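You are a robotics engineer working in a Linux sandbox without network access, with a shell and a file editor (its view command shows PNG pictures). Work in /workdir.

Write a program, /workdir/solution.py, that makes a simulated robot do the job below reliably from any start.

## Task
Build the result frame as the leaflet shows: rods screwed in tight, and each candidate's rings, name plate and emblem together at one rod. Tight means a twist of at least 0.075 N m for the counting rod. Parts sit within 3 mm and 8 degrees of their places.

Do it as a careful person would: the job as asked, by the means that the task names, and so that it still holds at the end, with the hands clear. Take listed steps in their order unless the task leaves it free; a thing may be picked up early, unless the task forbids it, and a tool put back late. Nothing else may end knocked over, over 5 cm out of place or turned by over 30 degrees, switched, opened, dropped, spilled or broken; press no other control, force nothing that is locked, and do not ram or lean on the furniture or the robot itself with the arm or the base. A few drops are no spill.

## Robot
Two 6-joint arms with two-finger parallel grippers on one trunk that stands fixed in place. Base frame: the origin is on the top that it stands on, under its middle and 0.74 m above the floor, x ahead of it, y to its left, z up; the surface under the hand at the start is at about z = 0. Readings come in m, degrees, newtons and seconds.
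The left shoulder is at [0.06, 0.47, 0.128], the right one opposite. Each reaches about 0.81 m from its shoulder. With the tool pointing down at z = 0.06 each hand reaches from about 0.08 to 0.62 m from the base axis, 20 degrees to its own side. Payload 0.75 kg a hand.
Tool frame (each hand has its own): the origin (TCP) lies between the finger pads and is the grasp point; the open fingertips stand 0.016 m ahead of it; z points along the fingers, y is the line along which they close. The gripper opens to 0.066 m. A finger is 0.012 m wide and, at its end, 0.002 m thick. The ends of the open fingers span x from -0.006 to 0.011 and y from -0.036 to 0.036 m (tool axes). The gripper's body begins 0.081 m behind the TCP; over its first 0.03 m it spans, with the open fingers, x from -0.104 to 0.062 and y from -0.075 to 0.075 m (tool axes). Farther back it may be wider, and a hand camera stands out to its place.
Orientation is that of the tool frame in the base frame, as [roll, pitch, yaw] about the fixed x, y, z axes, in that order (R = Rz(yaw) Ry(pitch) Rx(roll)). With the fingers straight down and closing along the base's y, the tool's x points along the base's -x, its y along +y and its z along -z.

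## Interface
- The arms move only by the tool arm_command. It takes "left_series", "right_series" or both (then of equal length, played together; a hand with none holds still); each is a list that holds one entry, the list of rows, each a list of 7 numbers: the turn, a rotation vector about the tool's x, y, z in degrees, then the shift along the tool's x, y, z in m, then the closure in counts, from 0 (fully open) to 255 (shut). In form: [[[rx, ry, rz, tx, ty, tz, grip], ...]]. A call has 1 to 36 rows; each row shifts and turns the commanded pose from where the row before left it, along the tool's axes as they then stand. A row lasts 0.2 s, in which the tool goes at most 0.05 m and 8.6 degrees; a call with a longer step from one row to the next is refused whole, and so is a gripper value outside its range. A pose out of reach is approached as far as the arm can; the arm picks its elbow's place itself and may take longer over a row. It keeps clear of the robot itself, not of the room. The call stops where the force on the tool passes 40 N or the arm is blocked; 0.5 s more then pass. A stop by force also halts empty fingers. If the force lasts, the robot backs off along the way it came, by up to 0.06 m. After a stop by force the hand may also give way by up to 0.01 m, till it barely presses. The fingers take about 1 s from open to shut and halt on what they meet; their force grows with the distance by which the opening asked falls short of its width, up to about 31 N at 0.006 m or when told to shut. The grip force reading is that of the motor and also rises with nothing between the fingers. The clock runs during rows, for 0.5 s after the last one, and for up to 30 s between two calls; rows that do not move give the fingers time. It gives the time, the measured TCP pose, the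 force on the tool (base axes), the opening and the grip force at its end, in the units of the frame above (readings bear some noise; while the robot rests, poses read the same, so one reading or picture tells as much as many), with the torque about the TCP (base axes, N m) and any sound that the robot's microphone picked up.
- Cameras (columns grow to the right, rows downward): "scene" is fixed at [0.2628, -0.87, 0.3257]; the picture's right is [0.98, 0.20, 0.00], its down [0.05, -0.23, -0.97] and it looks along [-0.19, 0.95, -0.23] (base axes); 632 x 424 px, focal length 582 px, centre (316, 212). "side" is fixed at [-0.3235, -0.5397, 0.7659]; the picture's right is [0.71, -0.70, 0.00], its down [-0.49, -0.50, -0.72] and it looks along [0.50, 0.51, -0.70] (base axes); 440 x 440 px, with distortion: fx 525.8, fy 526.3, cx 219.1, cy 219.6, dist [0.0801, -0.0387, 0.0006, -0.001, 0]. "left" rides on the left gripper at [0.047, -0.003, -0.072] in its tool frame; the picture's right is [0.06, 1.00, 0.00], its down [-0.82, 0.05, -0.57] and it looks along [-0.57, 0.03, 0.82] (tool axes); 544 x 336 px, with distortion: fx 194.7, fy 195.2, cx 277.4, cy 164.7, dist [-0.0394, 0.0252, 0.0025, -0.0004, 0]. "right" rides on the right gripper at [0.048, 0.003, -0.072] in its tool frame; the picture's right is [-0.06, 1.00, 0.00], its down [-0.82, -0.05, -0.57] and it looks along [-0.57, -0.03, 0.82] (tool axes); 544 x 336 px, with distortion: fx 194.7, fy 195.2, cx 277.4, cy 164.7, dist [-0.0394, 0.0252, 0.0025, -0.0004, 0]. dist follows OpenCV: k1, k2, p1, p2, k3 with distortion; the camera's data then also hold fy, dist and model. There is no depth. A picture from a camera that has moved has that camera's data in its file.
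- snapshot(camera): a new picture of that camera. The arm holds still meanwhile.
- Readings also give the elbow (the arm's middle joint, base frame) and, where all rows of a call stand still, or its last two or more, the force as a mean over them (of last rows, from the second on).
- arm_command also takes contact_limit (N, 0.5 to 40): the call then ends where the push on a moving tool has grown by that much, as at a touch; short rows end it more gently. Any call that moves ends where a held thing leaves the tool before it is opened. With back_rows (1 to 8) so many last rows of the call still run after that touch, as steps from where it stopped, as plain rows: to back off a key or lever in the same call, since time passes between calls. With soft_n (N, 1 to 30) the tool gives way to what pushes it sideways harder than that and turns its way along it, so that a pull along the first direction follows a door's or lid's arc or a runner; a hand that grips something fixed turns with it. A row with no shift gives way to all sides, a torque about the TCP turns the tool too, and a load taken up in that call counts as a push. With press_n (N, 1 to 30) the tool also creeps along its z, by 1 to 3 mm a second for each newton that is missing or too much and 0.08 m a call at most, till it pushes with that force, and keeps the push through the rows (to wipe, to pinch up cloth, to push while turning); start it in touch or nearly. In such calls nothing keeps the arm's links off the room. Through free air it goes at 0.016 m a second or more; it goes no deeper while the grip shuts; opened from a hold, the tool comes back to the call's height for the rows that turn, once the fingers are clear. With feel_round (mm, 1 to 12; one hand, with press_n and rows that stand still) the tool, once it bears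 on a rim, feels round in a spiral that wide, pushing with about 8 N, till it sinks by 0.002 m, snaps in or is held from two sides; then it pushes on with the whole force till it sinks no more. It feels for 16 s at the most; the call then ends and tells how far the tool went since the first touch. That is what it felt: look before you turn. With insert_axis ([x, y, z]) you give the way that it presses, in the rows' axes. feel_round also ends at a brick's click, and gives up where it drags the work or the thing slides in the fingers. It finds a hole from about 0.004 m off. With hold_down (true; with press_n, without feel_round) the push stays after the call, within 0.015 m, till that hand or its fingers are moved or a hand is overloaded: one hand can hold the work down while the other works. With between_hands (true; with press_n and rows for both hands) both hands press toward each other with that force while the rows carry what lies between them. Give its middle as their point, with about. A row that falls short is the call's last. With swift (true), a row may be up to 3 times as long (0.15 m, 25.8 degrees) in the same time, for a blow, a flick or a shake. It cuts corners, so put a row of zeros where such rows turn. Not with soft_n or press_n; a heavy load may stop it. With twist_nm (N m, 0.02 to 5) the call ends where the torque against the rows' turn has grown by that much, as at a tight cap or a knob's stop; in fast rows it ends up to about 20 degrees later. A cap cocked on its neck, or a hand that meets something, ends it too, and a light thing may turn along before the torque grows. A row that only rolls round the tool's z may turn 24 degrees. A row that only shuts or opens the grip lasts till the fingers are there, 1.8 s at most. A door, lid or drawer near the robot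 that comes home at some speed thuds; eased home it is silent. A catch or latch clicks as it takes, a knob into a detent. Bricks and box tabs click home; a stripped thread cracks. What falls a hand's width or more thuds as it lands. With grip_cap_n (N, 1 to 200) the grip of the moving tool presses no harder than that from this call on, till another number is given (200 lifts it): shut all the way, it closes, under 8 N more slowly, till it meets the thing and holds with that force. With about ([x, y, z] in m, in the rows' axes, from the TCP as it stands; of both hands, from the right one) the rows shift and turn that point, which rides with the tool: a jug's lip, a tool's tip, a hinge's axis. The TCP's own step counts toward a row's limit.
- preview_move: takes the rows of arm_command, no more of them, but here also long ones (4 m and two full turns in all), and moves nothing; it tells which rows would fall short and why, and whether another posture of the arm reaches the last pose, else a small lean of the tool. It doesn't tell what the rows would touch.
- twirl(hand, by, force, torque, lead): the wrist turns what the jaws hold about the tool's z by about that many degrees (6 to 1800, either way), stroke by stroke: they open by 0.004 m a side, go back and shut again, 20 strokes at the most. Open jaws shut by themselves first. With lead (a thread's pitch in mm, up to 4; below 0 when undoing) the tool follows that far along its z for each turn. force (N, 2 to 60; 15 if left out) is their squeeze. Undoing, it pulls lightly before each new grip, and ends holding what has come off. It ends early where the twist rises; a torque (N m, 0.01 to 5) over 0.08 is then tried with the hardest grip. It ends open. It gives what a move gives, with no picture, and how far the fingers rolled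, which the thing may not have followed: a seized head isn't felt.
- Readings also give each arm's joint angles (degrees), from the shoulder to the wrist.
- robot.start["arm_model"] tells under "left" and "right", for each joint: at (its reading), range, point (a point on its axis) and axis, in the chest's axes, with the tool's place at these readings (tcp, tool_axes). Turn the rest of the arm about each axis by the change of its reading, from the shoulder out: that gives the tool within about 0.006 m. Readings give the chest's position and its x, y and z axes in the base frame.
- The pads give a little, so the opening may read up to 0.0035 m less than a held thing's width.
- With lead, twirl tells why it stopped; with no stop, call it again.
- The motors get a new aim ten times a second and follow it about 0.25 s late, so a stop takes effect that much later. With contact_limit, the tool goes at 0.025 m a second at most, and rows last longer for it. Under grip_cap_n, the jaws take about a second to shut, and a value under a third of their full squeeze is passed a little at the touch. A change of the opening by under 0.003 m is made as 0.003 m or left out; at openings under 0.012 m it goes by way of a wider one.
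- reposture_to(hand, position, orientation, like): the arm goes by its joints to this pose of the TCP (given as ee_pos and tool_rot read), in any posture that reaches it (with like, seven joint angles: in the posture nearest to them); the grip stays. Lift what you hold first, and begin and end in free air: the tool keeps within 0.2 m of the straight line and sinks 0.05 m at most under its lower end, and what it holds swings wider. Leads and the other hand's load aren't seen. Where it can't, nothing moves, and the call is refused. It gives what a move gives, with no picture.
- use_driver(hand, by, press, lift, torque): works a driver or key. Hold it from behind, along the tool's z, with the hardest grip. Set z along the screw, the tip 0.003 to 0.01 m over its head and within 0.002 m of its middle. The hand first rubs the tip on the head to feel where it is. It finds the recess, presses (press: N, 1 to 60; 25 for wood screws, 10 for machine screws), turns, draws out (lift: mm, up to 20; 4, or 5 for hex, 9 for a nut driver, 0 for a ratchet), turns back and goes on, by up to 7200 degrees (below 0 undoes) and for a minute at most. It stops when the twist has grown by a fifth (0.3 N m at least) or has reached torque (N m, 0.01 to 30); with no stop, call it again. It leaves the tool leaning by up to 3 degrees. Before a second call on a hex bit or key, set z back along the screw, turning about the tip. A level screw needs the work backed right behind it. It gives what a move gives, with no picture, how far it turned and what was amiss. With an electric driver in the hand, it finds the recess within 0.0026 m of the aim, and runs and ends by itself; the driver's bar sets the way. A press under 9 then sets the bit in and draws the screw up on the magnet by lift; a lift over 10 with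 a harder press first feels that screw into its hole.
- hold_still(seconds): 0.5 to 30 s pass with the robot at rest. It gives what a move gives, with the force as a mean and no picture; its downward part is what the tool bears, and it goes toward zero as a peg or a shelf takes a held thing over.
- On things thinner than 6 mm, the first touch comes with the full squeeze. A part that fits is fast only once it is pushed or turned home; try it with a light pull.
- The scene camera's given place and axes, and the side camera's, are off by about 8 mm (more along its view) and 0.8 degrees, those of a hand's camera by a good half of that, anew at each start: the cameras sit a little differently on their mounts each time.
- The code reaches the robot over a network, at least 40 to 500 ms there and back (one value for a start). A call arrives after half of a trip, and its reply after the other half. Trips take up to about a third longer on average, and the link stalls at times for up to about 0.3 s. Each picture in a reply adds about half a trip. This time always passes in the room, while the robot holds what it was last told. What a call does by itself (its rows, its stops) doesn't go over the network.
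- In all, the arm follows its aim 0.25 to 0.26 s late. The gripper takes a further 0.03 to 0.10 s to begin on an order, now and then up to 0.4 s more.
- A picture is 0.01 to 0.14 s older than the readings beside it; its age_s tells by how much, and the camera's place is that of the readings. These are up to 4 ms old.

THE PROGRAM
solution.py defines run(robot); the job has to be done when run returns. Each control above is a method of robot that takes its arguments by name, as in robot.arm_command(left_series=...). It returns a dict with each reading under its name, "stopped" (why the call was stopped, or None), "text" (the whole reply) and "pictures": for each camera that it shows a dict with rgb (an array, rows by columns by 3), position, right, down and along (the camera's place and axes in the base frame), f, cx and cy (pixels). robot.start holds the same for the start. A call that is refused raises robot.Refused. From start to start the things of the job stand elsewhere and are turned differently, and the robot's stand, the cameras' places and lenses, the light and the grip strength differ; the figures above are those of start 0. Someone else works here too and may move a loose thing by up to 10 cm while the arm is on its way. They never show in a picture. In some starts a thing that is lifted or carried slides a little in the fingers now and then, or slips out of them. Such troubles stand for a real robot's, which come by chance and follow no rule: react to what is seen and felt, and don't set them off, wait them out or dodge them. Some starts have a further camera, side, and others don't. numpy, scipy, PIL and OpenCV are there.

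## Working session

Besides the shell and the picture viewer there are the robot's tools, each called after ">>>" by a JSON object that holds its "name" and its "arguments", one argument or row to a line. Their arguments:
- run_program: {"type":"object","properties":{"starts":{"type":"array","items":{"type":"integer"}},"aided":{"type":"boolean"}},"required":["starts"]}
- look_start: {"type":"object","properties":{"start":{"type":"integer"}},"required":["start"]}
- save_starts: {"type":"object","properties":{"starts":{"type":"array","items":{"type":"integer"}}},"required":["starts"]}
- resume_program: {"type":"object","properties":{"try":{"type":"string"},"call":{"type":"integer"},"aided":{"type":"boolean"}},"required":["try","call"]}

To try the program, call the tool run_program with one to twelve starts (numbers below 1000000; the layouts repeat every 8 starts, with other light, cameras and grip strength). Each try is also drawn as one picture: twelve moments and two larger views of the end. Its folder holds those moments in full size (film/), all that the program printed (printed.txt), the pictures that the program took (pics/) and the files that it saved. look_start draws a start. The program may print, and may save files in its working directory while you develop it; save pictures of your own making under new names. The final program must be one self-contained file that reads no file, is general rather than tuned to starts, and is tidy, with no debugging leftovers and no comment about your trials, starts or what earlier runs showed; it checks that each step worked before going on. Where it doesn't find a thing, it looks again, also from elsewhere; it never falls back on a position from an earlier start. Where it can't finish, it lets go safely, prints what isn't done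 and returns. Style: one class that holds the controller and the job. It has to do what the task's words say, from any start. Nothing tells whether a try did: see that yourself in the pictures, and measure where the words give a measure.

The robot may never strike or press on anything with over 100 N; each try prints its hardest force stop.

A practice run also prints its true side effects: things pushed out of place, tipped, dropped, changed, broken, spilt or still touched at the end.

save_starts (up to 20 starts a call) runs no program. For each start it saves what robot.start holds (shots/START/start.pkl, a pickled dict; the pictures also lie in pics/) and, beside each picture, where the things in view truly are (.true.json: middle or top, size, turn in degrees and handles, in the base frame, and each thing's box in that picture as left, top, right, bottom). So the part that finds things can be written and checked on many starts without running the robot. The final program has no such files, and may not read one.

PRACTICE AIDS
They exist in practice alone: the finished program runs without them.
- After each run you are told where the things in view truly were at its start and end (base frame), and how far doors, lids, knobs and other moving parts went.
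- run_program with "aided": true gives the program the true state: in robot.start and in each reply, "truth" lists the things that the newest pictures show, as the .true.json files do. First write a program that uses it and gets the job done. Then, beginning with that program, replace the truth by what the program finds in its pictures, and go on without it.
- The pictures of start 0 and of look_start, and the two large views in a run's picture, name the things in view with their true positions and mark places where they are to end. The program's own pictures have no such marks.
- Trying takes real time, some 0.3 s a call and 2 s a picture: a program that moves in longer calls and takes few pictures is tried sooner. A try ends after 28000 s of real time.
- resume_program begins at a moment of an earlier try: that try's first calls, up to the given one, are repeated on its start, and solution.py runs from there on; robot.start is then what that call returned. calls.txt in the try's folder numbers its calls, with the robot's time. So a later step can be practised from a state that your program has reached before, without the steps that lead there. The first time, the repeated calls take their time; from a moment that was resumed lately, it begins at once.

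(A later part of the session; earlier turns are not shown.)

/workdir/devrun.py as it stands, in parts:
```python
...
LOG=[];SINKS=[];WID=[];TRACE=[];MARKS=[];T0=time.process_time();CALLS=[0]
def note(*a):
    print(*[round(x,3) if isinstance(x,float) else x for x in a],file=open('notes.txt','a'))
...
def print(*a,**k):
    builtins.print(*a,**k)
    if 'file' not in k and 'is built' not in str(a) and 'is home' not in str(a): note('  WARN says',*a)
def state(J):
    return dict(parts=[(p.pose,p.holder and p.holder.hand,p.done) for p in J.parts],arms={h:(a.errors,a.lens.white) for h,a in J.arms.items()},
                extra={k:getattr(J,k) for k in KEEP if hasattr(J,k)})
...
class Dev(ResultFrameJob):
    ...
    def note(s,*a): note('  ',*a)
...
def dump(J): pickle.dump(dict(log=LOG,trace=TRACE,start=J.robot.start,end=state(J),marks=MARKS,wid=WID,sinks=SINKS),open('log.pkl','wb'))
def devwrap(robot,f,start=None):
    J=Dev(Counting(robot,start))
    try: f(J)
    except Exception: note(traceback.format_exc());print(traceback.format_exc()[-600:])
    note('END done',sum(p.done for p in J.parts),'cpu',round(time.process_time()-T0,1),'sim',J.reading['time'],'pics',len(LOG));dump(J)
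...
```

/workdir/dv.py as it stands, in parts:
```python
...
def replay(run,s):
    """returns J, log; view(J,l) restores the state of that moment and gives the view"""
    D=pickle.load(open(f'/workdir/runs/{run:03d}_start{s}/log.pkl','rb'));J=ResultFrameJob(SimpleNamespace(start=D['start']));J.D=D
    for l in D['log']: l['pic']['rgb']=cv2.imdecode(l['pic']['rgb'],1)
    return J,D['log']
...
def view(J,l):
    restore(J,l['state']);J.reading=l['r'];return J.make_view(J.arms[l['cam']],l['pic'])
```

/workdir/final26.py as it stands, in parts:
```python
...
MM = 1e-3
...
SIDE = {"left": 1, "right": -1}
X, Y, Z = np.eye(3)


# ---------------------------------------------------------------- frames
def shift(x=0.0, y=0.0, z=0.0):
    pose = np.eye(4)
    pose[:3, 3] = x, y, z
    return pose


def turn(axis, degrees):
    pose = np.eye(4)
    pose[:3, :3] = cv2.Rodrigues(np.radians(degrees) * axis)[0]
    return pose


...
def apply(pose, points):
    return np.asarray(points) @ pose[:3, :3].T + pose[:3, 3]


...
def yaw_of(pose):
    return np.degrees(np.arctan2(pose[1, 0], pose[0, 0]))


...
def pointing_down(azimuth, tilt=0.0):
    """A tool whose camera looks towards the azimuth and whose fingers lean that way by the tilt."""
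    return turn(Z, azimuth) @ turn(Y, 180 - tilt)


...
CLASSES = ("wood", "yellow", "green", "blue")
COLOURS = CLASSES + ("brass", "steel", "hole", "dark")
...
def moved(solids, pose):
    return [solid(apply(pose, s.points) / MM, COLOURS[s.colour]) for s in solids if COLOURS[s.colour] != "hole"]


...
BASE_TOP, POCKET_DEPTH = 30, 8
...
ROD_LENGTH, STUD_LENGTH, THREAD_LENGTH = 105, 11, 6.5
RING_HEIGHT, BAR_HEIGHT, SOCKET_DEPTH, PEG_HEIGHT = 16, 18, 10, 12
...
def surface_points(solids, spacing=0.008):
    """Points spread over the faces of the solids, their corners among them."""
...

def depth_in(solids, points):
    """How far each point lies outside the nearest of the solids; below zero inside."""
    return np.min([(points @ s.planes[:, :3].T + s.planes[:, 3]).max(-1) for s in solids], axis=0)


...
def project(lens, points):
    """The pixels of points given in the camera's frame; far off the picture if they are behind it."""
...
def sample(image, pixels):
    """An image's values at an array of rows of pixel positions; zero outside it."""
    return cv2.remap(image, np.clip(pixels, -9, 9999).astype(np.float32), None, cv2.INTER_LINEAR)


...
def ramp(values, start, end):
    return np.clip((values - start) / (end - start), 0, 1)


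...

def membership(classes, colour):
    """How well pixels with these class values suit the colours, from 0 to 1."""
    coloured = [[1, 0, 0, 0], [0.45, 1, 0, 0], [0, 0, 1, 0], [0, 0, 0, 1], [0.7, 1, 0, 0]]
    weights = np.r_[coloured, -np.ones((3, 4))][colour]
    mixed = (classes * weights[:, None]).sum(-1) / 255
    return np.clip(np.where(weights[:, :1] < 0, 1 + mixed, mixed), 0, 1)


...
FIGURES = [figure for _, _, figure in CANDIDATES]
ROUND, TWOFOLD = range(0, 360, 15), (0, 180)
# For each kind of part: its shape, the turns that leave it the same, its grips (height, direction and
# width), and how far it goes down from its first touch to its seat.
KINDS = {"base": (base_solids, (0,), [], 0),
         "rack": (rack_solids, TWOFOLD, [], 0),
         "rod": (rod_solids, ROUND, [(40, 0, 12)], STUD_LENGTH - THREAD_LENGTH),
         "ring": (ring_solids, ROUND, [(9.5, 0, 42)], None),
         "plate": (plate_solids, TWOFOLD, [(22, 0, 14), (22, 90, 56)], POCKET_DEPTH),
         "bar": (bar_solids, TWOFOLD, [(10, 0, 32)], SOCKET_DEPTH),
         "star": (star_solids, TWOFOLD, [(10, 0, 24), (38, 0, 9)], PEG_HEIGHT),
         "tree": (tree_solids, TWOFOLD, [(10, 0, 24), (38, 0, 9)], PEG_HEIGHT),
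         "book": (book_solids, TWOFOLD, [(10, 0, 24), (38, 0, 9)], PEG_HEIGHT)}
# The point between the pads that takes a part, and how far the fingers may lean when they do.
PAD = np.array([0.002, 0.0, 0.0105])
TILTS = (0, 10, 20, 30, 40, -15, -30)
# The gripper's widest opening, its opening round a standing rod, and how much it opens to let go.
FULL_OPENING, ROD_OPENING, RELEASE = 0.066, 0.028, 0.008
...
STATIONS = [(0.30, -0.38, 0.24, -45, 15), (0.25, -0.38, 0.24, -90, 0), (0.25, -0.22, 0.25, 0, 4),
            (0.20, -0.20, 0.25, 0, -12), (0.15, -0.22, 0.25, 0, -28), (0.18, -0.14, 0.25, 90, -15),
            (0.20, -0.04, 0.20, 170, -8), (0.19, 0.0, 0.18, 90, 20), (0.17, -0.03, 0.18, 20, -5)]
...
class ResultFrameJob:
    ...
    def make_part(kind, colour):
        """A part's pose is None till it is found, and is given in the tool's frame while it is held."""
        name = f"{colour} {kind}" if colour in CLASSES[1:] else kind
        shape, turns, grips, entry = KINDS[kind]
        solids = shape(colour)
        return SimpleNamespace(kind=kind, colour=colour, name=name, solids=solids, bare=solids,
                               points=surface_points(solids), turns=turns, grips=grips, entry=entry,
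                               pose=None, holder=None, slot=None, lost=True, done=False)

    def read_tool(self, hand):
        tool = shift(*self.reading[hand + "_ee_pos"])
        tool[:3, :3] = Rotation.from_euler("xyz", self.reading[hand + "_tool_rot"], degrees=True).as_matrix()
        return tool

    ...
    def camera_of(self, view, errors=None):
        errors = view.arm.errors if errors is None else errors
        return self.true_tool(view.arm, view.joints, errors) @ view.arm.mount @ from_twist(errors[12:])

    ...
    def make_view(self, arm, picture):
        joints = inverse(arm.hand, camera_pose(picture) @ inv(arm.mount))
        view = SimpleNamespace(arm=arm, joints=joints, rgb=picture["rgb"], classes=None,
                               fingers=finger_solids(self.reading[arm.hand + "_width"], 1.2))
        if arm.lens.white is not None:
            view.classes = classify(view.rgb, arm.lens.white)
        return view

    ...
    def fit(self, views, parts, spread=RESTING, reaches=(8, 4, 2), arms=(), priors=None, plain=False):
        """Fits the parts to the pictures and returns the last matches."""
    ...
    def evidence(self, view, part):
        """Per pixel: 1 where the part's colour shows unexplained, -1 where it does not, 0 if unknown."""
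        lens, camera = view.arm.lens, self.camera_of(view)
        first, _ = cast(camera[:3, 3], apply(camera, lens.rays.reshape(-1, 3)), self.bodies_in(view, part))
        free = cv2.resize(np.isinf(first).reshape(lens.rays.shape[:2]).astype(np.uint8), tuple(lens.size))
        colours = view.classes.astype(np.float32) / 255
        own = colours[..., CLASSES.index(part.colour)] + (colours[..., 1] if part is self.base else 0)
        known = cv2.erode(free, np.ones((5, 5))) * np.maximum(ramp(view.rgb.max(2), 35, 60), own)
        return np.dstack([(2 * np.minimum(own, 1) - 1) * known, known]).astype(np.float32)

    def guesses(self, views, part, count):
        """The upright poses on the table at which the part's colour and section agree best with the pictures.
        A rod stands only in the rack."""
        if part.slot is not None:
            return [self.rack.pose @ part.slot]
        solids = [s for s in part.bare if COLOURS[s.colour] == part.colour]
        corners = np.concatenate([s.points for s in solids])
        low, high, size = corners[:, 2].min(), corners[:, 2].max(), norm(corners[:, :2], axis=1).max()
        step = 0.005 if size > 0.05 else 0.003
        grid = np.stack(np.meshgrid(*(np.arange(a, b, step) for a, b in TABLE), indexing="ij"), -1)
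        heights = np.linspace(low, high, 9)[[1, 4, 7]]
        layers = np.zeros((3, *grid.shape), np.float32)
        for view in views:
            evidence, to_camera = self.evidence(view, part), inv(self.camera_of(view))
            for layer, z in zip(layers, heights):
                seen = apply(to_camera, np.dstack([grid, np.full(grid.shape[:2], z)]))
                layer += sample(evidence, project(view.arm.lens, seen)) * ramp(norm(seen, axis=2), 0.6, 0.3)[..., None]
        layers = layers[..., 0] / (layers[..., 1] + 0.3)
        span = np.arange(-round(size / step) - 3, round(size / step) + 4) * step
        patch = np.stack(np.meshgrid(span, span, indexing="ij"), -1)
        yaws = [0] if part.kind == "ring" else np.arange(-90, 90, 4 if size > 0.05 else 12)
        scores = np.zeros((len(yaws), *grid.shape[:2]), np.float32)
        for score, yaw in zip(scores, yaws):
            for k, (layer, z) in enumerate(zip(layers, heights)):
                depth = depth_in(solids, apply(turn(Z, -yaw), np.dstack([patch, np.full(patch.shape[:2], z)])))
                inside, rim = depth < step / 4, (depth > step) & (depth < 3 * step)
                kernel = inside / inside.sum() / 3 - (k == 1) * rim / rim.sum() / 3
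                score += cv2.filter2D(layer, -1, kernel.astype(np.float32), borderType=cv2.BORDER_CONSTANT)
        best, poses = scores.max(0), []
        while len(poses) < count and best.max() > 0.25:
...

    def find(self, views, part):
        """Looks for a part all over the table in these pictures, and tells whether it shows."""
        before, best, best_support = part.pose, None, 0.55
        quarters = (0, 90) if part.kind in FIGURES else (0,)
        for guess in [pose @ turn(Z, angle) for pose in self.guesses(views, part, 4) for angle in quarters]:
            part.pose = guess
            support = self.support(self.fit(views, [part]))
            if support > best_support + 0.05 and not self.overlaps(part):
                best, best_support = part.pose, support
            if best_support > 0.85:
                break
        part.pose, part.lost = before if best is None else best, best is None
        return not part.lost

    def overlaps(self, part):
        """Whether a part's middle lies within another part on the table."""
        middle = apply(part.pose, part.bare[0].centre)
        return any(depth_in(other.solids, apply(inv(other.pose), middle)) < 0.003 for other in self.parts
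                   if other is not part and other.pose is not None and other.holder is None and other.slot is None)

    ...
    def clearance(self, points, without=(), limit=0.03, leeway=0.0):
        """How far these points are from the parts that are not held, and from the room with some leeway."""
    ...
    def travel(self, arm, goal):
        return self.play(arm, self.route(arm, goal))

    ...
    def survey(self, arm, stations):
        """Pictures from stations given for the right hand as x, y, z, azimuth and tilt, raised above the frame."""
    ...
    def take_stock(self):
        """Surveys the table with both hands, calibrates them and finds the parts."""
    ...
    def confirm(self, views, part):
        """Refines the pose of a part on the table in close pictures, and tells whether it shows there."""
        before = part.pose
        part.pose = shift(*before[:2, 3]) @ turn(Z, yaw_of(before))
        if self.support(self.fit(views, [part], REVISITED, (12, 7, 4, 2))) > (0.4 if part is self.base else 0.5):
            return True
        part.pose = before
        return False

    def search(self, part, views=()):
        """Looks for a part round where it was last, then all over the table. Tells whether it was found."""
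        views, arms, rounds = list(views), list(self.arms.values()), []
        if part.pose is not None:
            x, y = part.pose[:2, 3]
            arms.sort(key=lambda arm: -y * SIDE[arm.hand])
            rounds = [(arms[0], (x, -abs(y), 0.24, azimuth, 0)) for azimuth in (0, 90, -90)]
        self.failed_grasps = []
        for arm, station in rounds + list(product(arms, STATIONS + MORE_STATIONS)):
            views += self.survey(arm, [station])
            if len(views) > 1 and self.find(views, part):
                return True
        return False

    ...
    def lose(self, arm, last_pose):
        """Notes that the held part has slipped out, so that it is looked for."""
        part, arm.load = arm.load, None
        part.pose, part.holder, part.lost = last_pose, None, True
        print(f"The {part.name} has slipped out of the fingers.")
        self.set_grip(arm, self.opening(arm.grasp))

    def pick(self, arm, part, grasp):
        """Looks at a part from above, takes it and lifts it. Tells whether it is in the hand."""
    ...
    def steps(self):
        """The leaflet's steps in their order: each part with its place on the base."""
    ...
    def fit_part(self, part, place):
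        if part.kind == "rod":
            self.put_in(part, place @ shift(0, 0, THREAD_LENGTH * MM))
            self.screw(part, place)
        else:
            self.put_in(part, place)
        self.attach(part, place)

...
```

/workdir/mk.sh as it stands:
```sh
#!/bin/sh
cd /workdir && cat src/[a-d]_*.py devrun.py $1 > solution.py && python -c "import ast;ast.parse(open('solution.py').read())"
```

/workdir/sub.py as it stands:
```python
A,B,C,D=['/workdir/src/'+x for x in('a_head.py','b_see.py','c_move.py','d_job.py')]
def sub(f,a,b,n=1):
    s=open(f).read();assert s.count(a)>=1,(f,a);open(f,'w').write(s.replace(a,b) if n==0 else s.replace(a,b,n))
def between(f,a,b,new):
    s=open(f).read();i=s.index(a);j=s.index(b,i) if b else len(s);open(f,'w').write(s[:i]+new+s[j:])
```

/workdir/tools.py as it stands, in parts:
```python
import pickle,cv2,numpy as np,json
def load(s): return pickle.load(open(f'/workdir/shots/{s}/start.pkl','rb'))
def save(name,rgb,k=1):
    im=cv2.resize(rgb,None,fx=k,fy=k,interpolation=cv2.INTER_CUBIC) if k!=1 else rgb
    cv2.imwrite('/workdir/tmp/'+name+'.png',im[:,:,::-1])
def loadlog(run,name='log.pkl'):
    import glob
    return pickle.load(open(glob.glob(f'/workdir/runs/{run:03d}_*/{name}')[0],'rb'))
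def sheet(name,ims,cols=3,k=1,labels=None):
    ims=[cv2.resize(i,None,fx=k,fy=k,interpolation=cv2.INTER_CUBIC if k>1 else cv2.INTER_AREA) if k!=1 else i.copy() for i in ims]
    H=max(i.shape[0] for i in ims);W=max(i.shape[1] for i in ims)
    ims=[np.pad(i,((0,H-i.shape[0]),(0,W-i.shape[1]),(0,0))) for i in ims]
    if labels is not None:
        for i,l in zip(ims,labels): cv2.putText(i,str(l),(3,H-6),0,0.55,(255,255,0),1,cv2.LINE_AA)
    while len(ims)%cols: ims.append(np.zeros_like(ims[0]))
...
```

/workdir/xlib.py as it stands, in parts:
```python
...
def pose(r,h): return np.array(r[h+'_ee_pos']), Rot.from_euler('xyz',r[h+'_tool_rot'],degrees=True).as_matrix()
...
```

View /workdir/tmp/a.png

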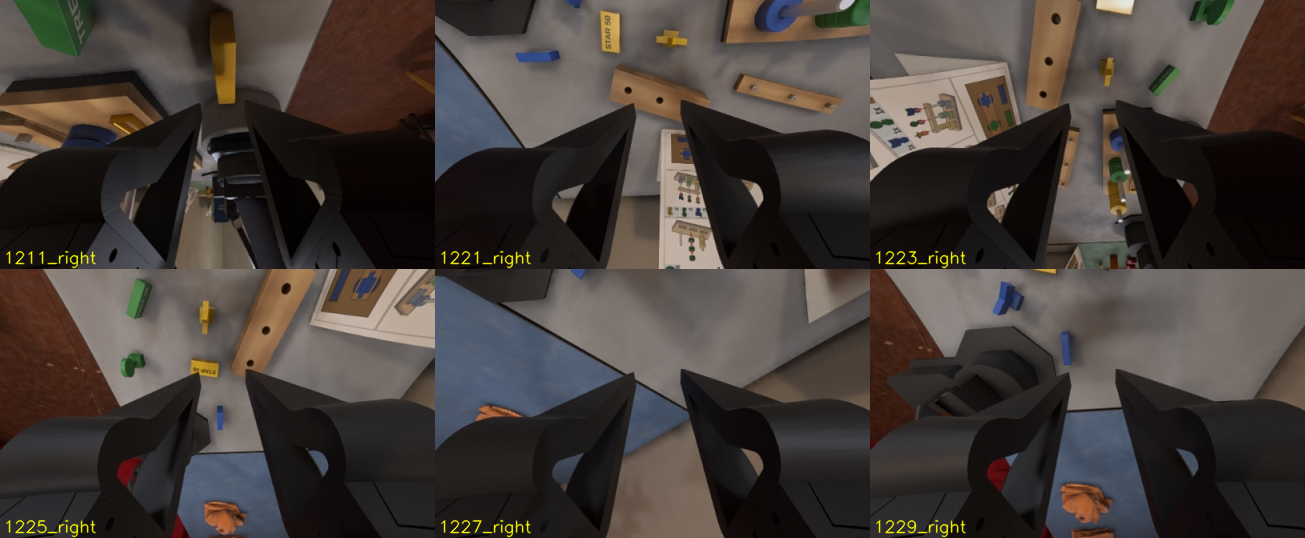

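```bash
cd /workdir && cat > x10.py <<'E'
_Dev=Dev
class Dev(_Dev):
    def look(s,arm):
        r=s.robot.snapshot(camera=arm.hand);v=s.make_view(arm,r['pictures'][arm.hand]);LOG[-1]['truth']=r.get('truth');return v
    def search(s,part,*a):
        if s.tag: return False
        return super().search(part,*a)
def drops(J):
    J.take_stock();rng=np.random.default_rng(int(J.reading['time']*10));places={id(p):pl for p,pl in J.steps()}
    for part in [J.plates[0],J.emblems[0],J.rods[0],J.rings[0][0],J.plates[1],J.emblems[1],J.rings[1][0],J.plates[2],J.emblems[2],J.rings[2][0],J.rods[2]]:
        MARKS.append(dict(call=CALLS[0],state=state(J),name=part.name));J.tag='pick';note(f'[{len(MARKS)-1}]',part.name,'call',CALLS[0])
        try:
            plan=J.plan(part,J.base.pose@places[id(part)]);arm=plan.arm
            if not J.pick(arm,part,plan.grasp): continue
        except Exception as e: note('  skip',e);continue
        P=[np.array([rng.uniform(.08,.36),rng.uniform(.12,.42)*SIDE[arm.hand],.01]) for _ in range(80)]
        x,y,_=max(P,key=lambda p:J.clearance(p[None],limit=.12))
        h=rng.uniform(.10,.2);J.travel(arm,shift(x,y,h)@pointing_down(rng.uniform(-70,70),plan.grasp.tilt+rng.uniform(-15,5)))
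        J.lose(arm,shift(x,y));J.robot.hold_still(seconds=2);J.tag=f'drop {[p is part for p in J.parts].index(True)}';note('  drop',x,y,h)
        J.survey(arm,[(x,-abs(y),.24,az,0) for az in (0,90,-90)])
        MARKS[-1]['after']=dict(call=CALLS[0],state=state(J))
    J.tag='end'
    for a in J.arms.values(): J.survey(a,STATIONS)
    MARKS.append(dict(call=CALLS[0],state=state(J),name='end'))
def run(robot): devwrap(robot,drops);raise SystemError('dev experiment')
E
./mk.sh x10.py
```

```text
(no output)
```

>>> {"name": "run_program", "arguments": {
  "starts": [30,31,32,33],
  "aided": true
}}

```text
start 30: the program crashed; ended at 606 s after 300 calls; force stops 0; side effects: none; picture: runs/027_start30/film.png
truly, at the start (base frame, m): frame base middle [0.149, 0.046, 0.019], turned -90.0 degrees; vote ring middle [0.267, 0.205, 0.008], turned -91.0 degrees; vote ring middle [0.27, 0.277, 0.008], turned -64.0 degrees; vote ring middle [0.348, 0.369, 0.008], turned -122.0 degrees; vote ring middle [0.251, 0.48, 0.008], turned -118.0 degrees; vote ring middle [0.185, 0.226, 0.008], turned -91.0 degrees; name plate middle [0.01, -0.095, 0.015], turned -94.0 degrees; star emblem middle [0.187, -0.183, 0.032], turned -99.0 degrees; vote ring middle [0.176, 0.305, 0.008], turned -99.0 degrees; vote ring middle [0.226, 0.396, 0.008], turned -82.0 degrees; vote ring middle [0.037, 0.172, 0.008], turned -79.0 degrees; name plate middle [0.079, -0.153, 0.015], turned -127.0 degrees; tree emblem middle [0.035, -0.256, 0.031], turned -97.0 degrees; vote ring middle [-0.001, 0.289, 0.008], turned -76.0 degrees; vote ring middle [0.078, 0.24, 0.008], turned -112.0 degrees; name plate middle [0.195, -0.412, 0.015], turned -93.0 degrees
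truly, at the end (base frame, m): frame base middle [0.149, 0.046, 0.019], turned -90.0 degrees; vote ring middle [0.098, 0.29, 0.008], turned 70.0 degrees; vote ring middle [0.27, 0.277, 0.008], turned -64.0 degrees; vote ring middle [0.348, 0.369, 0.008], turned -122.0 degrees; vote ring middle [0.251, 0.48, 0.008], turned -118.0 degrees; vote ring middle [0.185, 0.226, 0.008], turned -91.0 degrees; name plate middle [0.375, -0.407, 0.007], turned -111.0 degrees; star emblem middle [0.396, 0.127, 0.009], turned 159.0 degrees; vote ring middle [0.176, 0.305, 0.008], turned -99.0 degrees; vote ring middle [0.226, 0.396, 0.008], turned -82.0 degrees; vote ring middle [0.272, 0.201, 0.008], turned 58.0 degrees; name plate middle [0.079, -0.153, 0.015], turned -127.0 degrees; tree emblem middle [0.233, -0.338, 0.01], turned -170.0 degrees; vote ring middle [-0.001, 0.289, 0.008], turned -76.0 degrees; vote ring middle [0.302, 0.318, 0.008], turned -65.0 degrees; name plate middle [0.06, -0.266, 0.007], turned -87.0 degrees
The yellow plate has slipped out of the fingers.
The yellow star has slipped out of the fingers.
The rod has slipped out of the fingers.
The yellow ring has slipped out of the fingers.
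The green tree has slipped out of the fingers.
The green ring has slipped out of the fingers.
The blue plate has slipped out of the fingers.
The blue book has slipped out of the fingers.
The blue ring has slipped out of the fingers.
The rod has slipped out of the fingers.
Traceback (most recent call last):
  File "solution.py", line 1581, in run
    def run(robot): devwrap(robot,drops);raise SystemError('dev experiment')
                                         ^^^^^^^^^^^^^^^^^^^^^^^^^^^^^^^^^^^
SystemError: dev experiment

start 31: the program crashed; ended at 672 s after 311 calls; force stops 0; side effects: none; picture: runs/027_start31/film.png
truly, at the start (base frame, m): frame base middle [0.135, -0.01, 0.019], turned -82.0 degrees; vote ring middle [0.338, 0.166, 0.008], turned -96.0 degrees; vote ring middle [0.33, 0.26, 0.008], turned -102.0 degrees; vote ring middle [0.274, 0.33, 0.008], turned -75.0 degrees; vote ring middle [0.21, 0.423, 0.008], turned -130.0 degrees; vote ring middle [0.264, 0.188, 0.008], turned -76.0 degrees; name plate middle [0.002, -0.134, 0.015], turned -101.0 degrees; star emblem middle [0.159, -0.232, 0.032], turned -66.0 degrees; vote ring middle [0.241, 0.257, 0.008], turned -100.0 degrees; vote ring middle [0.206, 0.339, 0.008], turned -100.0 degrees; vote ring middle [-0.013, 0.113, 0.008], turned -111.0 degrees; name plate middle [0.096, -0.271, 0.015], turned -123.0 degrees; tree emblem middle [0.182, -0.357, 0.031], turned -129.0 degrees; vote ring middle [0.177, 0.215, 0.008], turned -96.0 degrees; vote ring middle [0.088, 0.2, 0.008], turned -76.0 degrees; name plate middle [-0.005, -0.278, 0.015], turned -128.0 degrees
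truly, at the end (base frame, m): 
The yellow plate has slipped out of the fingers.
The yellow star has slipped out of the fingers.
The rod has slipped out of the fingers.
The yellow ring has slipped out of the fingers.
The green plate has slipped out of the fingers.
The green tree has slipped out of the fingers.
The green ring has slipped out of the fingers.
The blue plate has slipped out of the fingers.
The blue book has slipped out of the fingers.
The blue ring has slipped out of the fingers.
The rod has slipped out of the fingers.
Traceback (most recent call last):
  File "solution.py", line 1581, in run
    def run(robot): devwrap(robot,drops);raise SystemError('dev experiment')
                                         ^^^^^^^^^^^^^^^^^^^^^^^^^^^^^^^^^^^
SystemError: dev experiment

start 32: the program crashed; ended at 629 s after 285 calls; force stops 0; side effects: rf star sign is still touched; picture: runs/027_start32/film.png
truly, at the start (base frame, m): frame base middle [0.18, 0.013, 0.019], turned -89.0 degrees; vote ring middle [0.306, 0.227, 0.008], turned -76.0 degrees; vote ring middle [0.306, 0.299, 0.008], turned -100.0 degrees; vote ring middle [0.26, 0.369, 0.008], turned -105.0 degrees; vote ring middle [0.313, 0.455, 0.008], turned -73.0 degrees; vote ring middle [0.061, 0.147, 0.008], turned -91.0 degrees; name plate middle [-0.007, -0.097, 0.015], turned -74.0 degrees; star emblem middle [0.154, -0.224, 0.032], turned -78.0 degrees; vote ring middle [0.187, 0.228, 0.008], turned -57.0 degrees; vote ring middle [0.173, 0.385, 0.008], turned -88.0 degrees; vote ring middle [0.019, 0.228, 0.008], turned -87.0 degrees; name plate middle [0.025, -0.231, 0.015], turned -56.0 degrees; tree emblem middle [0.087, -0.261, 0.031], turned -91.0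 degrees; vote ring middle [0.026, 0.294, 0.008], turned -114.0 degrees; vote ring middle [0.108, 0.31, 0.008], turned -80.0 degrees; name plate middle [0.094, -0.331, 0.015], turned -73.0 degrees
truly, at the end (base frame, m): frame base middle [0.18, 0.013, 0.019], turned -89.0 degrees; vote ring middle [0.115, 0.205, 0.008], turned 114.0 degrees; vote ring middle [0.306, 0.299, 0.008], turned -100.0 degrees; vote ring middle [0.26, 0.369, 0.008], turned -105.0 degrees; vote ring middle [0.313, 0.455, 0.008], turned -73.0 degrees; vote ring middle [0.061, 0.147, 0.008], turned -91.0 degrees; name plate middle [0.367, -0.306, 0.007], turned -150.0 degrees; star emblem middle [0.122, -0.355, 0.024], turned 123.0 degrees; vote ring middle [0.251, 0.252, 0.008], turned -150.0 degrees; vote ring middle [0.173, 0.385, 0.008], turned -88.0 degrees; vote ring middle [0.019, 0.228, 0.008], turned -87.0 degrees; name plate middle [0.126, -0.299, 0.007], turned 85.0 degrees; tree emblem middle [0.033, -0.171, 0.01], turned -93.0 degrees; vote ring middle [0.026, 0.294, 0.008], turned -114.0 degrees; vote ring middle [0.129, 0.312, 0.008], turned -32.0 degrees; name plate middle [0.075, -0.335, 0.007], turned -72.0 degrees
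The yellow plate has slipped out of the fingers.
The yellow star has slipped out of the fingers.
The rod has slipped out of the fingers.
The yellow ring has slipped out of the fingers.
The green plate has slipped out of the fingers.
The green tree has slipped out of the fingers.
The green ring has slipped out of the fingers.
The blue plate does not show where it was.
The blue book does not show where it was.
The blue ring has slipped out of the fingers.
The rod has slipped out of the fingers.
Traceback (most recent call last):
  File "solution.py", line 1581, in run
    def run(robot): devwrap(robot,drops);raise SystemError('dev experiment')
                                         ^^^^^^^^^^^^^^^^^^^^^^^^^^^^^^^^^^^
SystemError: dev experiment

start 33: the program crashed; ended at 605 s after 306 calls; force stops 0; side effects: none; picture: runs/027_start33/film.png
truly, at the start (base frame, m): frame base middle [0.188, 0.006, 0.019], turned -92.0 degrees; vote ring middle [0.296, 0.204, 0.008], turned -92.0 degrees; vote ring middle [0.284, 0.27, 0.008], turned -74.0 degrees; vote ring middle [0.284, 0.378, 0.008], turned -72.0 degrees; vote ring middle [0.361, 0.425, 0.008], turned -123.0 degrees; vote ring middle [0.213, 0.198, 0.008], turned -102.0 degrees; name plate middle [0.086, -0.166, 0.015], turned -86.0 degrees; star emblem middle [0.182, -0.208, 0.032], turned -78.0 degrees; vote ring middle [0.173, 0.293, 0.008], turned -83.0 degrees; vote ring middle [0.211, 0.386, 0.008], turned -104.0 degrees; vote ring middle [0.077, 0.155, 0.008], turned -89.0 degrees; name plate middle [-0.018, -0.236, 0.015], turned -66.0 degrees; tree emblem middle [0.059, -0.264, 0.031], turned -77.0 degrees; vote ring middle [0.097, 0.231, 0.008], turned -71.0 degrees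; vote ring middle [0.01, 0.3, 0.008], turned -123.0 degrees; name plate middle [-0.035, -0.312, 0.015], turned -89.0 degrees
truly, at the end (base frame, m): frame base middle [0.188, 0.006, 0.019], turned -92.0 degrees; vote ring middle [0.296, 0.204, 0.008], turned -92.0 degrees; vote ring middle [0.284, 0.27, 0.008], turned -74.0 degrees; vote ring middle [0.284, 0.378, 0.008], turned -72.0 degrees; vote ring middle [0.361, 0.425, 0.008], turned -123.0 degrees; vote ring middle [0.217, 0.197, 0.021], turned -51.0 degrees; name plate middle [0.335, -0.446, 0.007], turned 71.0 degrees; star emblem middle [0.155, -0.166, 0.009], turned -18.0 degrees; vote ring middle [0.173, 0.293, 0.008], turned -83.0 degrees; vote ring middle [0.211, 0.386, 0.008], turned -104.0 degrees; vote ring middle [0.355, 0.354, 0.008], turned 141.0 degrees; name plate middle [0.356, -0.165, 0.028], turned -117.0 degrees; tree emblem middle [0.075, -0.333, 0.01], turned 176.0 degrees; vote ring middle [0.103, 0.232, 0.021], turned 4.0 degrees; vote ring middle [0.01, 0.3, 0.008], turned -123.0 degrees; name plate middle [0.251, -0.427, 0.007], turned -109.0 degrees
The yellow plate has slipped out of the fingers.
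The yellow star has slipped out of the fingers.
The rod has slipped out of the fingers.
The yellow ring has slipped out of the fingers.
The green plate has slipped out of the fingers.
The green tree has slipped out of the fingers.
The green ring has slipped out of the fingers.
The blue plate has slipped out of the fingers.
The blue ring has slipped out of the fingers.
The rod has slipped out of the fingers.
Traceback (most recent call last):
  File "solution.py", line 1581, in run
    def run(robot): devwrap(robot,drops);raise SystemError('dev experiment')
                                         ^^^^^^^^^^^^^^^^^^^^^^^^^^^^^^^^^^^
SystemError: dev experiment
```

```bash
cd /workdir && cp final26.py solution.py
cat > dr1.py <<'E'
from dv import *
ims=[];ids=[]
for s in (30,31,32,33):
    J,L=replay(27,s)
    for t in dict.fromkeys(l['tag'] for l in L if l['tag'].startswith('drop')):
        p=J.parts[int(t[5:])]
        if p.kind=='rod':
            for i,l in enumerate(L):
                if l['tag']==t: ims.append(np.ascontiguousarray(l['pic']['rgb'][:170,60:490]));ids.append(f'{s}/{i}')
sheet('a',ims,3,1,ids)
print(L[-1]['truth'][:2] if L[-1]['truth'] else None, {t['name'] for l in L if l.get('truth') for t in l['truth']})
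E
python dr1.py
```

```text
[{'name': 'frame base', 'centre': [0.188, 0.006, 0.019], 'size': [0.28, 0.11, 0.038], 'yaw': -92.0, 'tilt': 0, 'foot_top_z': [0.0, 0.038]}, {'name': 'vote ring', 'centre': [0.296, 0.204, 0.008], 'size': [0.042, 0.042, 0.016], 'yaw': -92.0, 'tilt': 0, 'foot_top_z': [0.0, 0.016]}] {'star emblem', 'vote ring', 'name plate', 'tree emblem', 'frame base'}
```

View /workdir/tmp/a.png

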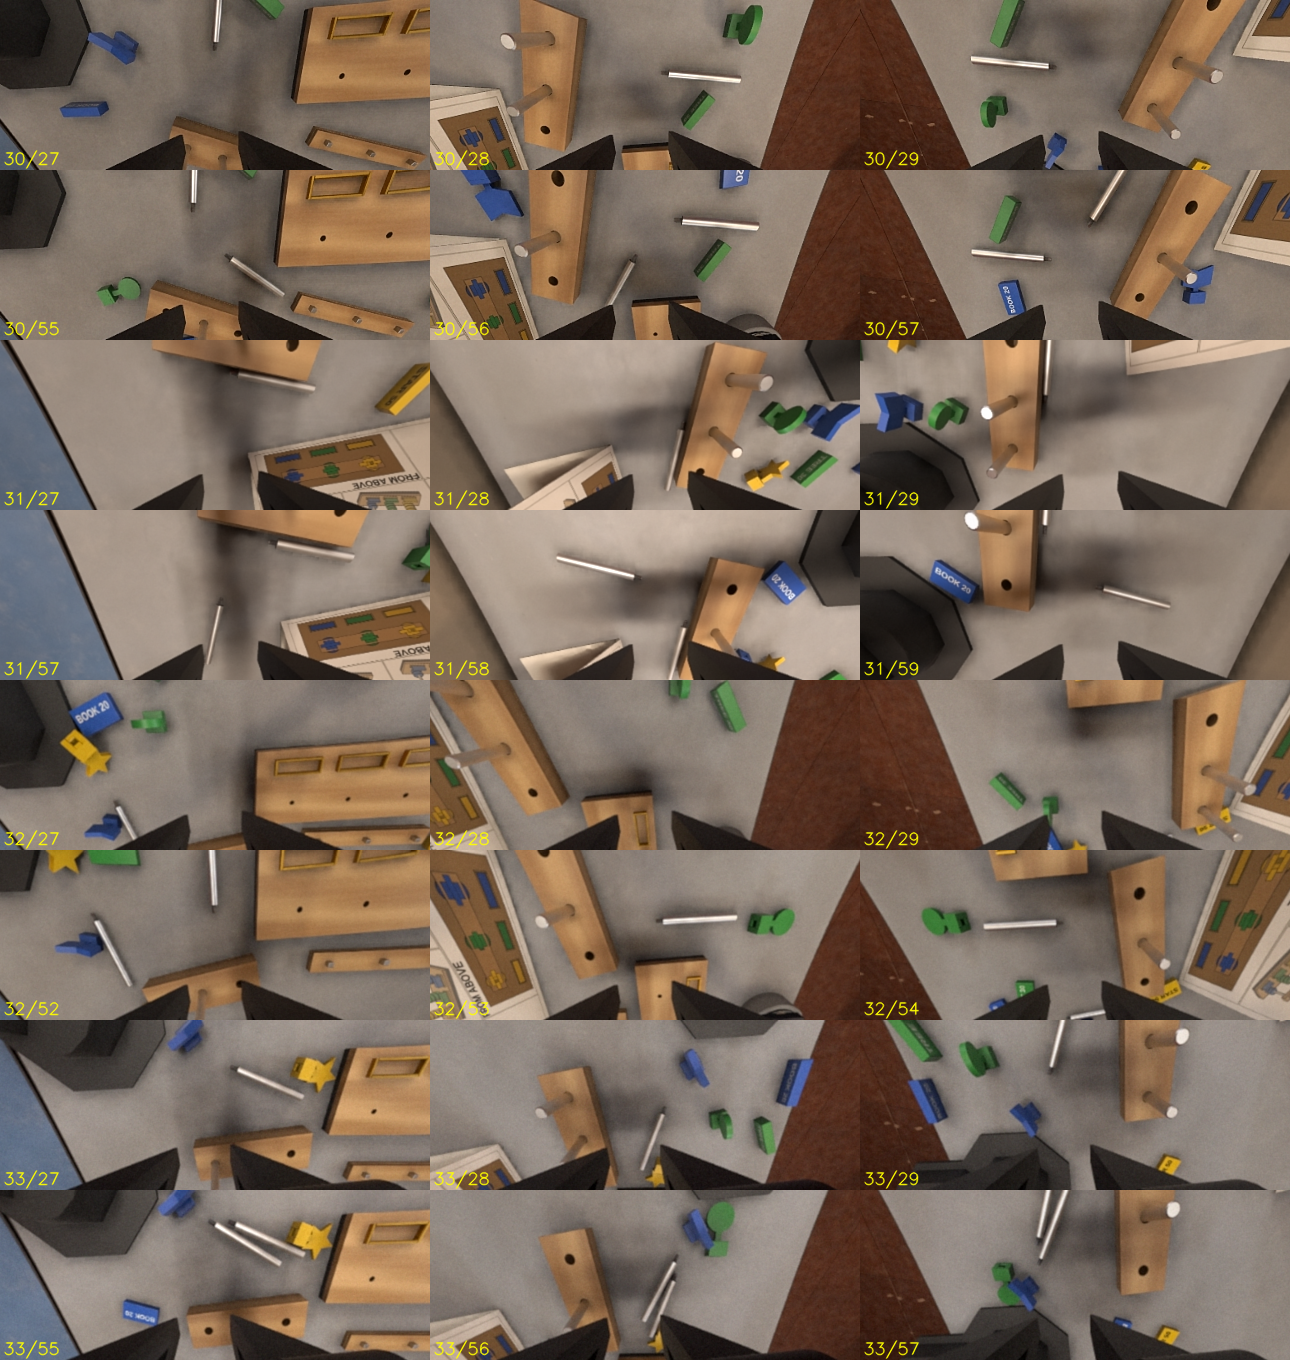

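```bash
cd /workdir && cat > ed2.py <<'E'
from sub import *
sub(A,'''X, Y, Z = np.eye(3)
''','''X, Y, Z = np.eye(3)
UPRIGHT = np.eye(4)
''')
sub(A,'''def depth_in(solids''','''def toppled(points, axis):
    """The pose in which a body lies on the table once it has toppled about an axis."""
    poses = [turn(axis, angle) @ shift(*-points.mean(0)) for angle in np.arange(70, 105, 0.5)]
    heights = [-apply(pose, points)[:, 2].min() for pose in poses]
    return shift(0, 0, min(heights)) @ poses[np.argmin(heights)]


def depth_in(solids''')
sub(A,'''def membership(''','''def gleam(rgb):
    """For each pixel, how surely it is on a narrow bright strip, as a lying rod shows one, from 0 to 1."""
    return ramp(cv2.morphologyEx(rgb.min(2).astype(np.float32), cv2.MORPH_TOPHAT, np.ones((15, 15))), 8, 25)


def membership(''')
between(B,'# For each kind of part','# The point between the pads','''# For each kind of part: its shape, the turns that leave it the same, its grips (height, direction and
# width), how far it goes down from its first touch to its seat, and the axes about which it may topple.
EMBLEM_GRIPS = [(10, 0, 24), (38, 0, 9)]
KINDS = {"base": (base_solids, (0,), [], 0, ()),
         "rack": (rack_solids, TWOFOLD, [], 0, ()),
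         "rod": (rod_solids, ROUND, [(40, 0, 12)], STUD_LENGTH - THREAD_LENGTH, (Y,)),
         "ring": (ring_solids, ROUND, [(9.5, 0, 42)], None, (Y,)),
         "plate": (plate_solids, TWOFOLD, [(22, 0, 14), (22, 90, 56)], POCKET_DEPTH, (Y, X)),
         "bar": (bar_solids, TWOFOLD, [(10, 0, 32)], SOCKET_DEPTH, ()),
         "star": (star_solids, TWOFOLD, EMBLEM_GRIPS, PEG_HEIGHT, (Y, X)),
         "tree": (tree_solids, TWOFOLD, EMBLEM_GRIPS, PEG_HEIGHT, (Y, X)),
         "book": (book_solids, TWOFOLD, EMBLEM_GRIPS, PEG_HEIGHT, (Y, X))}
# An emblem that lies on its face is taken by the edges of its figure.
EDGE_GRIPS = {"star": [(46.4, 90, 45.5)], "tree": [(44.8, 90, 35)], "book": [(42, 90, 43)]}
''')
sub(B,'shape, turns, grips, entry = KINDS[kind]','shape, turns, grips, entry, axes = KINDS[kind]')
between(B,'        return SimpleNamespace(kind=kind','    def read_tool','''        points = surface_points(solids)
        return SimpleNamespace(kind=kind, colour=colour, name=name, solids=solids, bare=solids, points=points,
                               turns=turns, grips=grips, entry=entry, lying=[toppled(points, axis) for axis in axes],
                               pose=None, rest=UPRIGHT, holder=None, slot=None, lost=True, done=False)

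''')
sub(B,'''        colours = view.classes.astype(np.float32) / 255
        own = colours[..., CLASSES.index(part.colour)] + (colours[..., 1] if part is self.base else 0)
''','''        if part.kind == "rod":
            own = gleam(view.rgb)
        else:
            colours = [part.colour, "yellow"] if part is self.base else [part.colour]
            own = view.classes[..., [CLASSES.index(colour) for colour in colours]].sum(2) / 255
''')
between(B,'    def guesses(','        corners = np','''    def guesses(self, views, part, count, rest=UPRIGHT):
        """Where on the table the part, resting that way, agrees best in colour and section with the pictures.
        A rod stands only in the rack."""
        if part.kind == "rod" and rest is UPRIGHT:
            return [self.rack.pose @ part.slot]
        solids = moved([s for s in part.bare if COLOURS[s.colour] == part.colour], rest)
''')
sub(B,'step = 0.005 if size > 0.05 else 0.003','step = 0.005 if size > 0.08 else 0.003')
sub(B,'''        yaws = [0] if part.kind == "ring" else np.arange(-90, 90, 4 if size > 0.05 else 12)
''','''        yaws = np.arange(-90, 90 if rest is UPRIGHT else 270, 4 if size > 0.05 else 12)
        yaws = [0] if part.kind == "ring" and rest is UPRIGHT else yaws
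''')
between(B,'    def find(','    def overlaps','''    def candidates(self, views, part):
        """Poses at which a part may be, each with its way of resting. One that was seen before may have toppled."""
        for rest in [UPRIGHT] + (part.lying if part.pose is not None else []):
            if rest is UPRIGHT:
                angles = (0, 90) if part.kind in FIGURES else (0,)
            else:
                angles = (0, 180)
            for guess, angle in product(self.guesses(views, part, 4, rest), angles):
                yield guess @ turn(Z, angle) @ rest, rest

    def find(self, views, part):
        """Looks for a part all over the table in these pictures, and tells whether it shows."""
        best, best_support, part.lost = (part.pose, part.rest), 0.6, True
        for part.pose, part.rest in self.candidates(views, part):
            support = self.support(self.fit(views, [part]))
            if support > best_support and not self.overlaps(part):
                best, best_support, part.lost = (part.pose, part.rest), support + 0.05, False
            if best_support > 0.9 and part.rest is UPRIGHT:
                break
        part.pose, part.rest = best
        return not part.lost

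''')
sub(D,'''        part.pose = shift(*before[:2, 3]) @ turn(Z, yaw_of(before))
''','''        footing = before @ inv(part.rest)
        part.pose = shift(*footing[:2, 3]) @ turn(Z, yaw_of(footing)) @ part.rest
''')
sub(D,'self.find(views, part):\n                return True','self.find(views[-6:], part):\n                return True')
E
python ed2.py && cat > dr2.py <<'E'
from dv import *
ims=[];ids=[];OUT=[]
for s in (30,31,32,33):
    J,L=replay(27,s);found={}
    if s==30:
        for p in J.parts[3:13:1]: print(p.name,[(round(np.degrees(np.arccos(r[2,2])),1)) for r in p.lying],end='; ')
        print()
    for t in dict.fromkeys(l['tag'] for l in L if l['tag'].startswith('drop')):
        k=int(t[5:]);p=J.parts[k];I=[i for i,l in enumerate(L) if l['tag']==t];V=[view(J,L[i]) for i in I]
        for kk,(pose,rest) in found.items(): J.parts[kk].pose,J.parts[kk].rest=pose,rest
        sup=[];f=J.support;J.support=lambda m:(sup.append((([UPRIGHT]+p.lying and [r is p.rest for r in [UPRIGHT]+p.lying].index(True)),f(m))),sup[-1][1])[1]
        t0=time.process_time();r=J.find(V,p);del J.support;t0=time.process_time()-t0
        found[k]=(p.pose if r else None,p.rest)
        P=apply(p.pose,p.points);c=apply(p.pose,(p.points.min(0)+p.points.max(0))/2)
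        T=[x for i in I for x in L[i]['truth'] or [] if p.kind in x['name']];T=min(T,key=lambda x:norm(x['centre']-c)) if T else None
        print(s,I[0],p.name[:11].ljust(11),r,[x is p.rest for x in [UPRIGHT]+p.lying].index(True),[sorted([round(float(b),2) for a,b in sup if a==j])[::-1][:2] for j in range(3)],f'{t0:.1f}s',r and T and (np.round((c-T['centre'])*1e3).tolist(),T['tilt']))
        if r: OUT.append((s,k,I,p.pose,[x is p.rest for x in [UPRIGHT]+p.lying].index(True)))
pickle.dump(OUT,open('tmp/lying.pkl','wb'))
E
python dr2.py
```

```text
rod [np.float64(90.0)]; rod [np.float64(90.0)]; rod [np.float64(90.0)]; yellow plate [np.float64(90.0), np.float64(90.0)]; green plate [np.float64(90.0), np.float64(90.0)]; blue plate [np.float64(90.0), np.float64(90.0)]; yellow star [np.float64(99.5), np.float64(77.0)]; green tree [np.float64(99.5), np.float64(83.0)]; blue book [np.float64(101.5), np.float64(71.5)]; yellow ring [np.float64(90.0)]; 
30 19 yellow plat True 1 [[0.46, 0.28], [0.85, 0.84], [0.42, 0.41]] 2.1s ([9.0, 1.0, -0.0], 90)
30 23 yellow star True 1 [[0.51, 0.4], [0.91, 0.4], [0.53, 0.47]] 2.6s ([5.0, 3.0, 1.0], 100)
30 27 rod         True 1 [[0.47], [0.86, 0.83], []] 2.2s None
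30 31 yellow ring True 0 [[0.94], [], []] 0.2s ([4.0, 0.0, 0.0], 180)
30 36 green tree  True 1 [[0.59, 0.44], [0.91, 0.58], [0.48, 0.4]] 2.5s ([8.0, 1.0, -0.0], 100)
30 40 green ring  True 0 [[0.96], [], []] 0.3s ([4.0, 2.0, 0.0], 0)
30 44 blue plate  True 1 [[0.59, 0.18], [0.93, 0.93], [0.44, 0.43]] 1.7s ([7.0, 0.0, -0.0], 90)
30 47 blue book   True 1 [[0.34, 0.3], [0.91, 0.36], [0.37, 0.3]] 2.4s None
30 51 blue ring   True 0 [[0.95], [], []] 0.2s ([3.0, 3.0, 0.0], 180)
30 55 rod         True 1 [[0.18], [0.79, 0.77], []] 2.2s None
31 19 yellow plat True 0 [[0.73, 0.35], [0.18, 0.18], [0.31, 0.29]] 2.0s ([-2.0, -2.0, -0.0], 0)
31 23 yellow star True 2 [[0.38, 0.36], [0.32, 0.19], [0.85, 0.36]] 2.8s ([-3.0, -2.0, -0.0], 77)
31 27 rod         True 1 [[0.3], [0.8, 0.69], []] 2.0s None
31 31 yellow ring True 0 [[0.96], [], []] 0.2s ([-0.0, -0.0, 0.0], 0)
31 35 green plate True 1 [[0.46, 0.45], [0.89, 0.89], [0.59, 0.59]] 1.5s ([-3.0, -0.0, -0.0], 90)
31 38 green tree  True 1 [[0.34, 0.24], [0.93, 0.7], [0.39, 0.3]] 2.4s ([-3.0, -2.0, -0.0], 100)
31 42 green ring  True 0 [[0.94], [], []] 0.2s None
31 45 blue plate  True 1 [[0.61], [0.86, 0.86], [0.53, 0.49]] 1.8s None
31 49 blue book   True 1 [[0.26, 0.23], [0.83, 0.25], [0.33, 0.19]] 2.3s None
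31 53 blue ring   True 0 [[0.96], [], []] 0.2s None
31 57 rod         True 1 [[0.26], [0.7, 0.7], []] 2.0s None
32 19 yellow plat True 1 [[0.41, 0.38], [0.93, 0.91], [0.41, 0.37]] 2.0s ([7.0, 2.0, -0.0], 90)
32 23 yellow star False 0 [[0.38, 0.33], [0.48, 0.34], [0.26, 0.25]] 2.5s False
32 27 rod         True 1 [[0.43], [0.89, 0.84], []] 2.3s None
32 31 yellow ring True 0 [[0.96], [], []] 0.3s ([5.0, 1.0, 0.0], 0)
32 35 green plate True 1 [[0.59, 0.31], [0.94, 0.94], [0.41, 0.4]] 2.1s ([6.0, 0.0, -0.0], 90)
32 39 green tree  True 1 [[0.45, 0.43], [0.9, 0.55], [0.49, 0.36]] 2.1s ([5.0, 1.0, -0.0], 100)
32 42 green ring  True 0 [[0.96], [], []] 0.2s ([5.0, 2.0, 0.0], 180)
32 48 blue ring   True 0 [[0.96], [], []] 0.3s ([4.0, 1.0, 0.0], 0)
32 52 rod         True 1 [[0.3], [0.86, 0.85], []] 2.1s None
33 19 yellow plat True 1 [[0.42, 0.24], [0.7, 0.69], [0.31, 0.25]] 1.9s ([-1.0, -4.0, 0.0], 90)
33 23 yellow star True 1 [[0.4, 0.33], [0.83, 0.57], [0.3, 0.27]] 2.4s ([-1.0, -0.0, 1.0], 100)
33 27 rod         True 1 [[0.17], [0.67, 0.66], []] 2.1s None
33 31 yellow ring True 1 [[0.31], [0.81, 0.8], []] 0.9s ([2.0, -0.0, 0.0], 90)
33 35 green plate True 2 [[0.22], [], [0.9, 0.9]] 1.6s ([-0.0, -2.0, 0.0], 90)
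33 39 green tree  True 1 [[0.42, 0.39], [0.82, 0.48], [0.44, 0.38]] 1.8s ([-1.0, -1.0, -0.0], 100)
33 42 green ring  True 0 [[0.95], [], []] 0.2s ([3.0, -0.0, 0.0], 0)
33 46 blue plate  True 1 [[0.73], [0.91, 0.9], [0.51, 0.49]] 1.8s ([-3.0, -3.0, 0.0], 90)
33 51 blue ring   True 1 [[0.21], [0.96, 0.96], []] 0.9s ([2.0, -1.0, 0.0], 90)
33 55 rod         True 1 [[0.17], [0.75, 0.73], []] 2.2s None
```

```bash
cd /workdir && cat > dr3.py <<'E'
from dv import *
OUT=pickle.load(open('tmp/lying.pkl','rb'));ims=[];ids=[];last=None
for s,k,I,pose,ri in OUT:
    if s!=last: J,L=replay(27,s);last=s
    p=J.parts[k]
    if p.kind=='plate' and ri:
        row=[]
        for i in I:
            v=view(J,L[i]);T=inv(J.camera_of(v))@pose;sx=np.sign(inv(T)[0,3])
            ys,zs=np.meshgrid(np.linspace(-32,32,128)*sx,np.linspace(35,-5,80))
            row.append(sample(v.rgb,project(v.arm.lens,apply(T,np.dstack([0*ys+7*sx,ys,zs])*MM))))
        ims.append(np.hstack((row+[0*row[0]]*3)[:3]));ids.append('')
sheet('a',ims,3,1,ids)
E
python dr3.py
```

```text
(no output)
```

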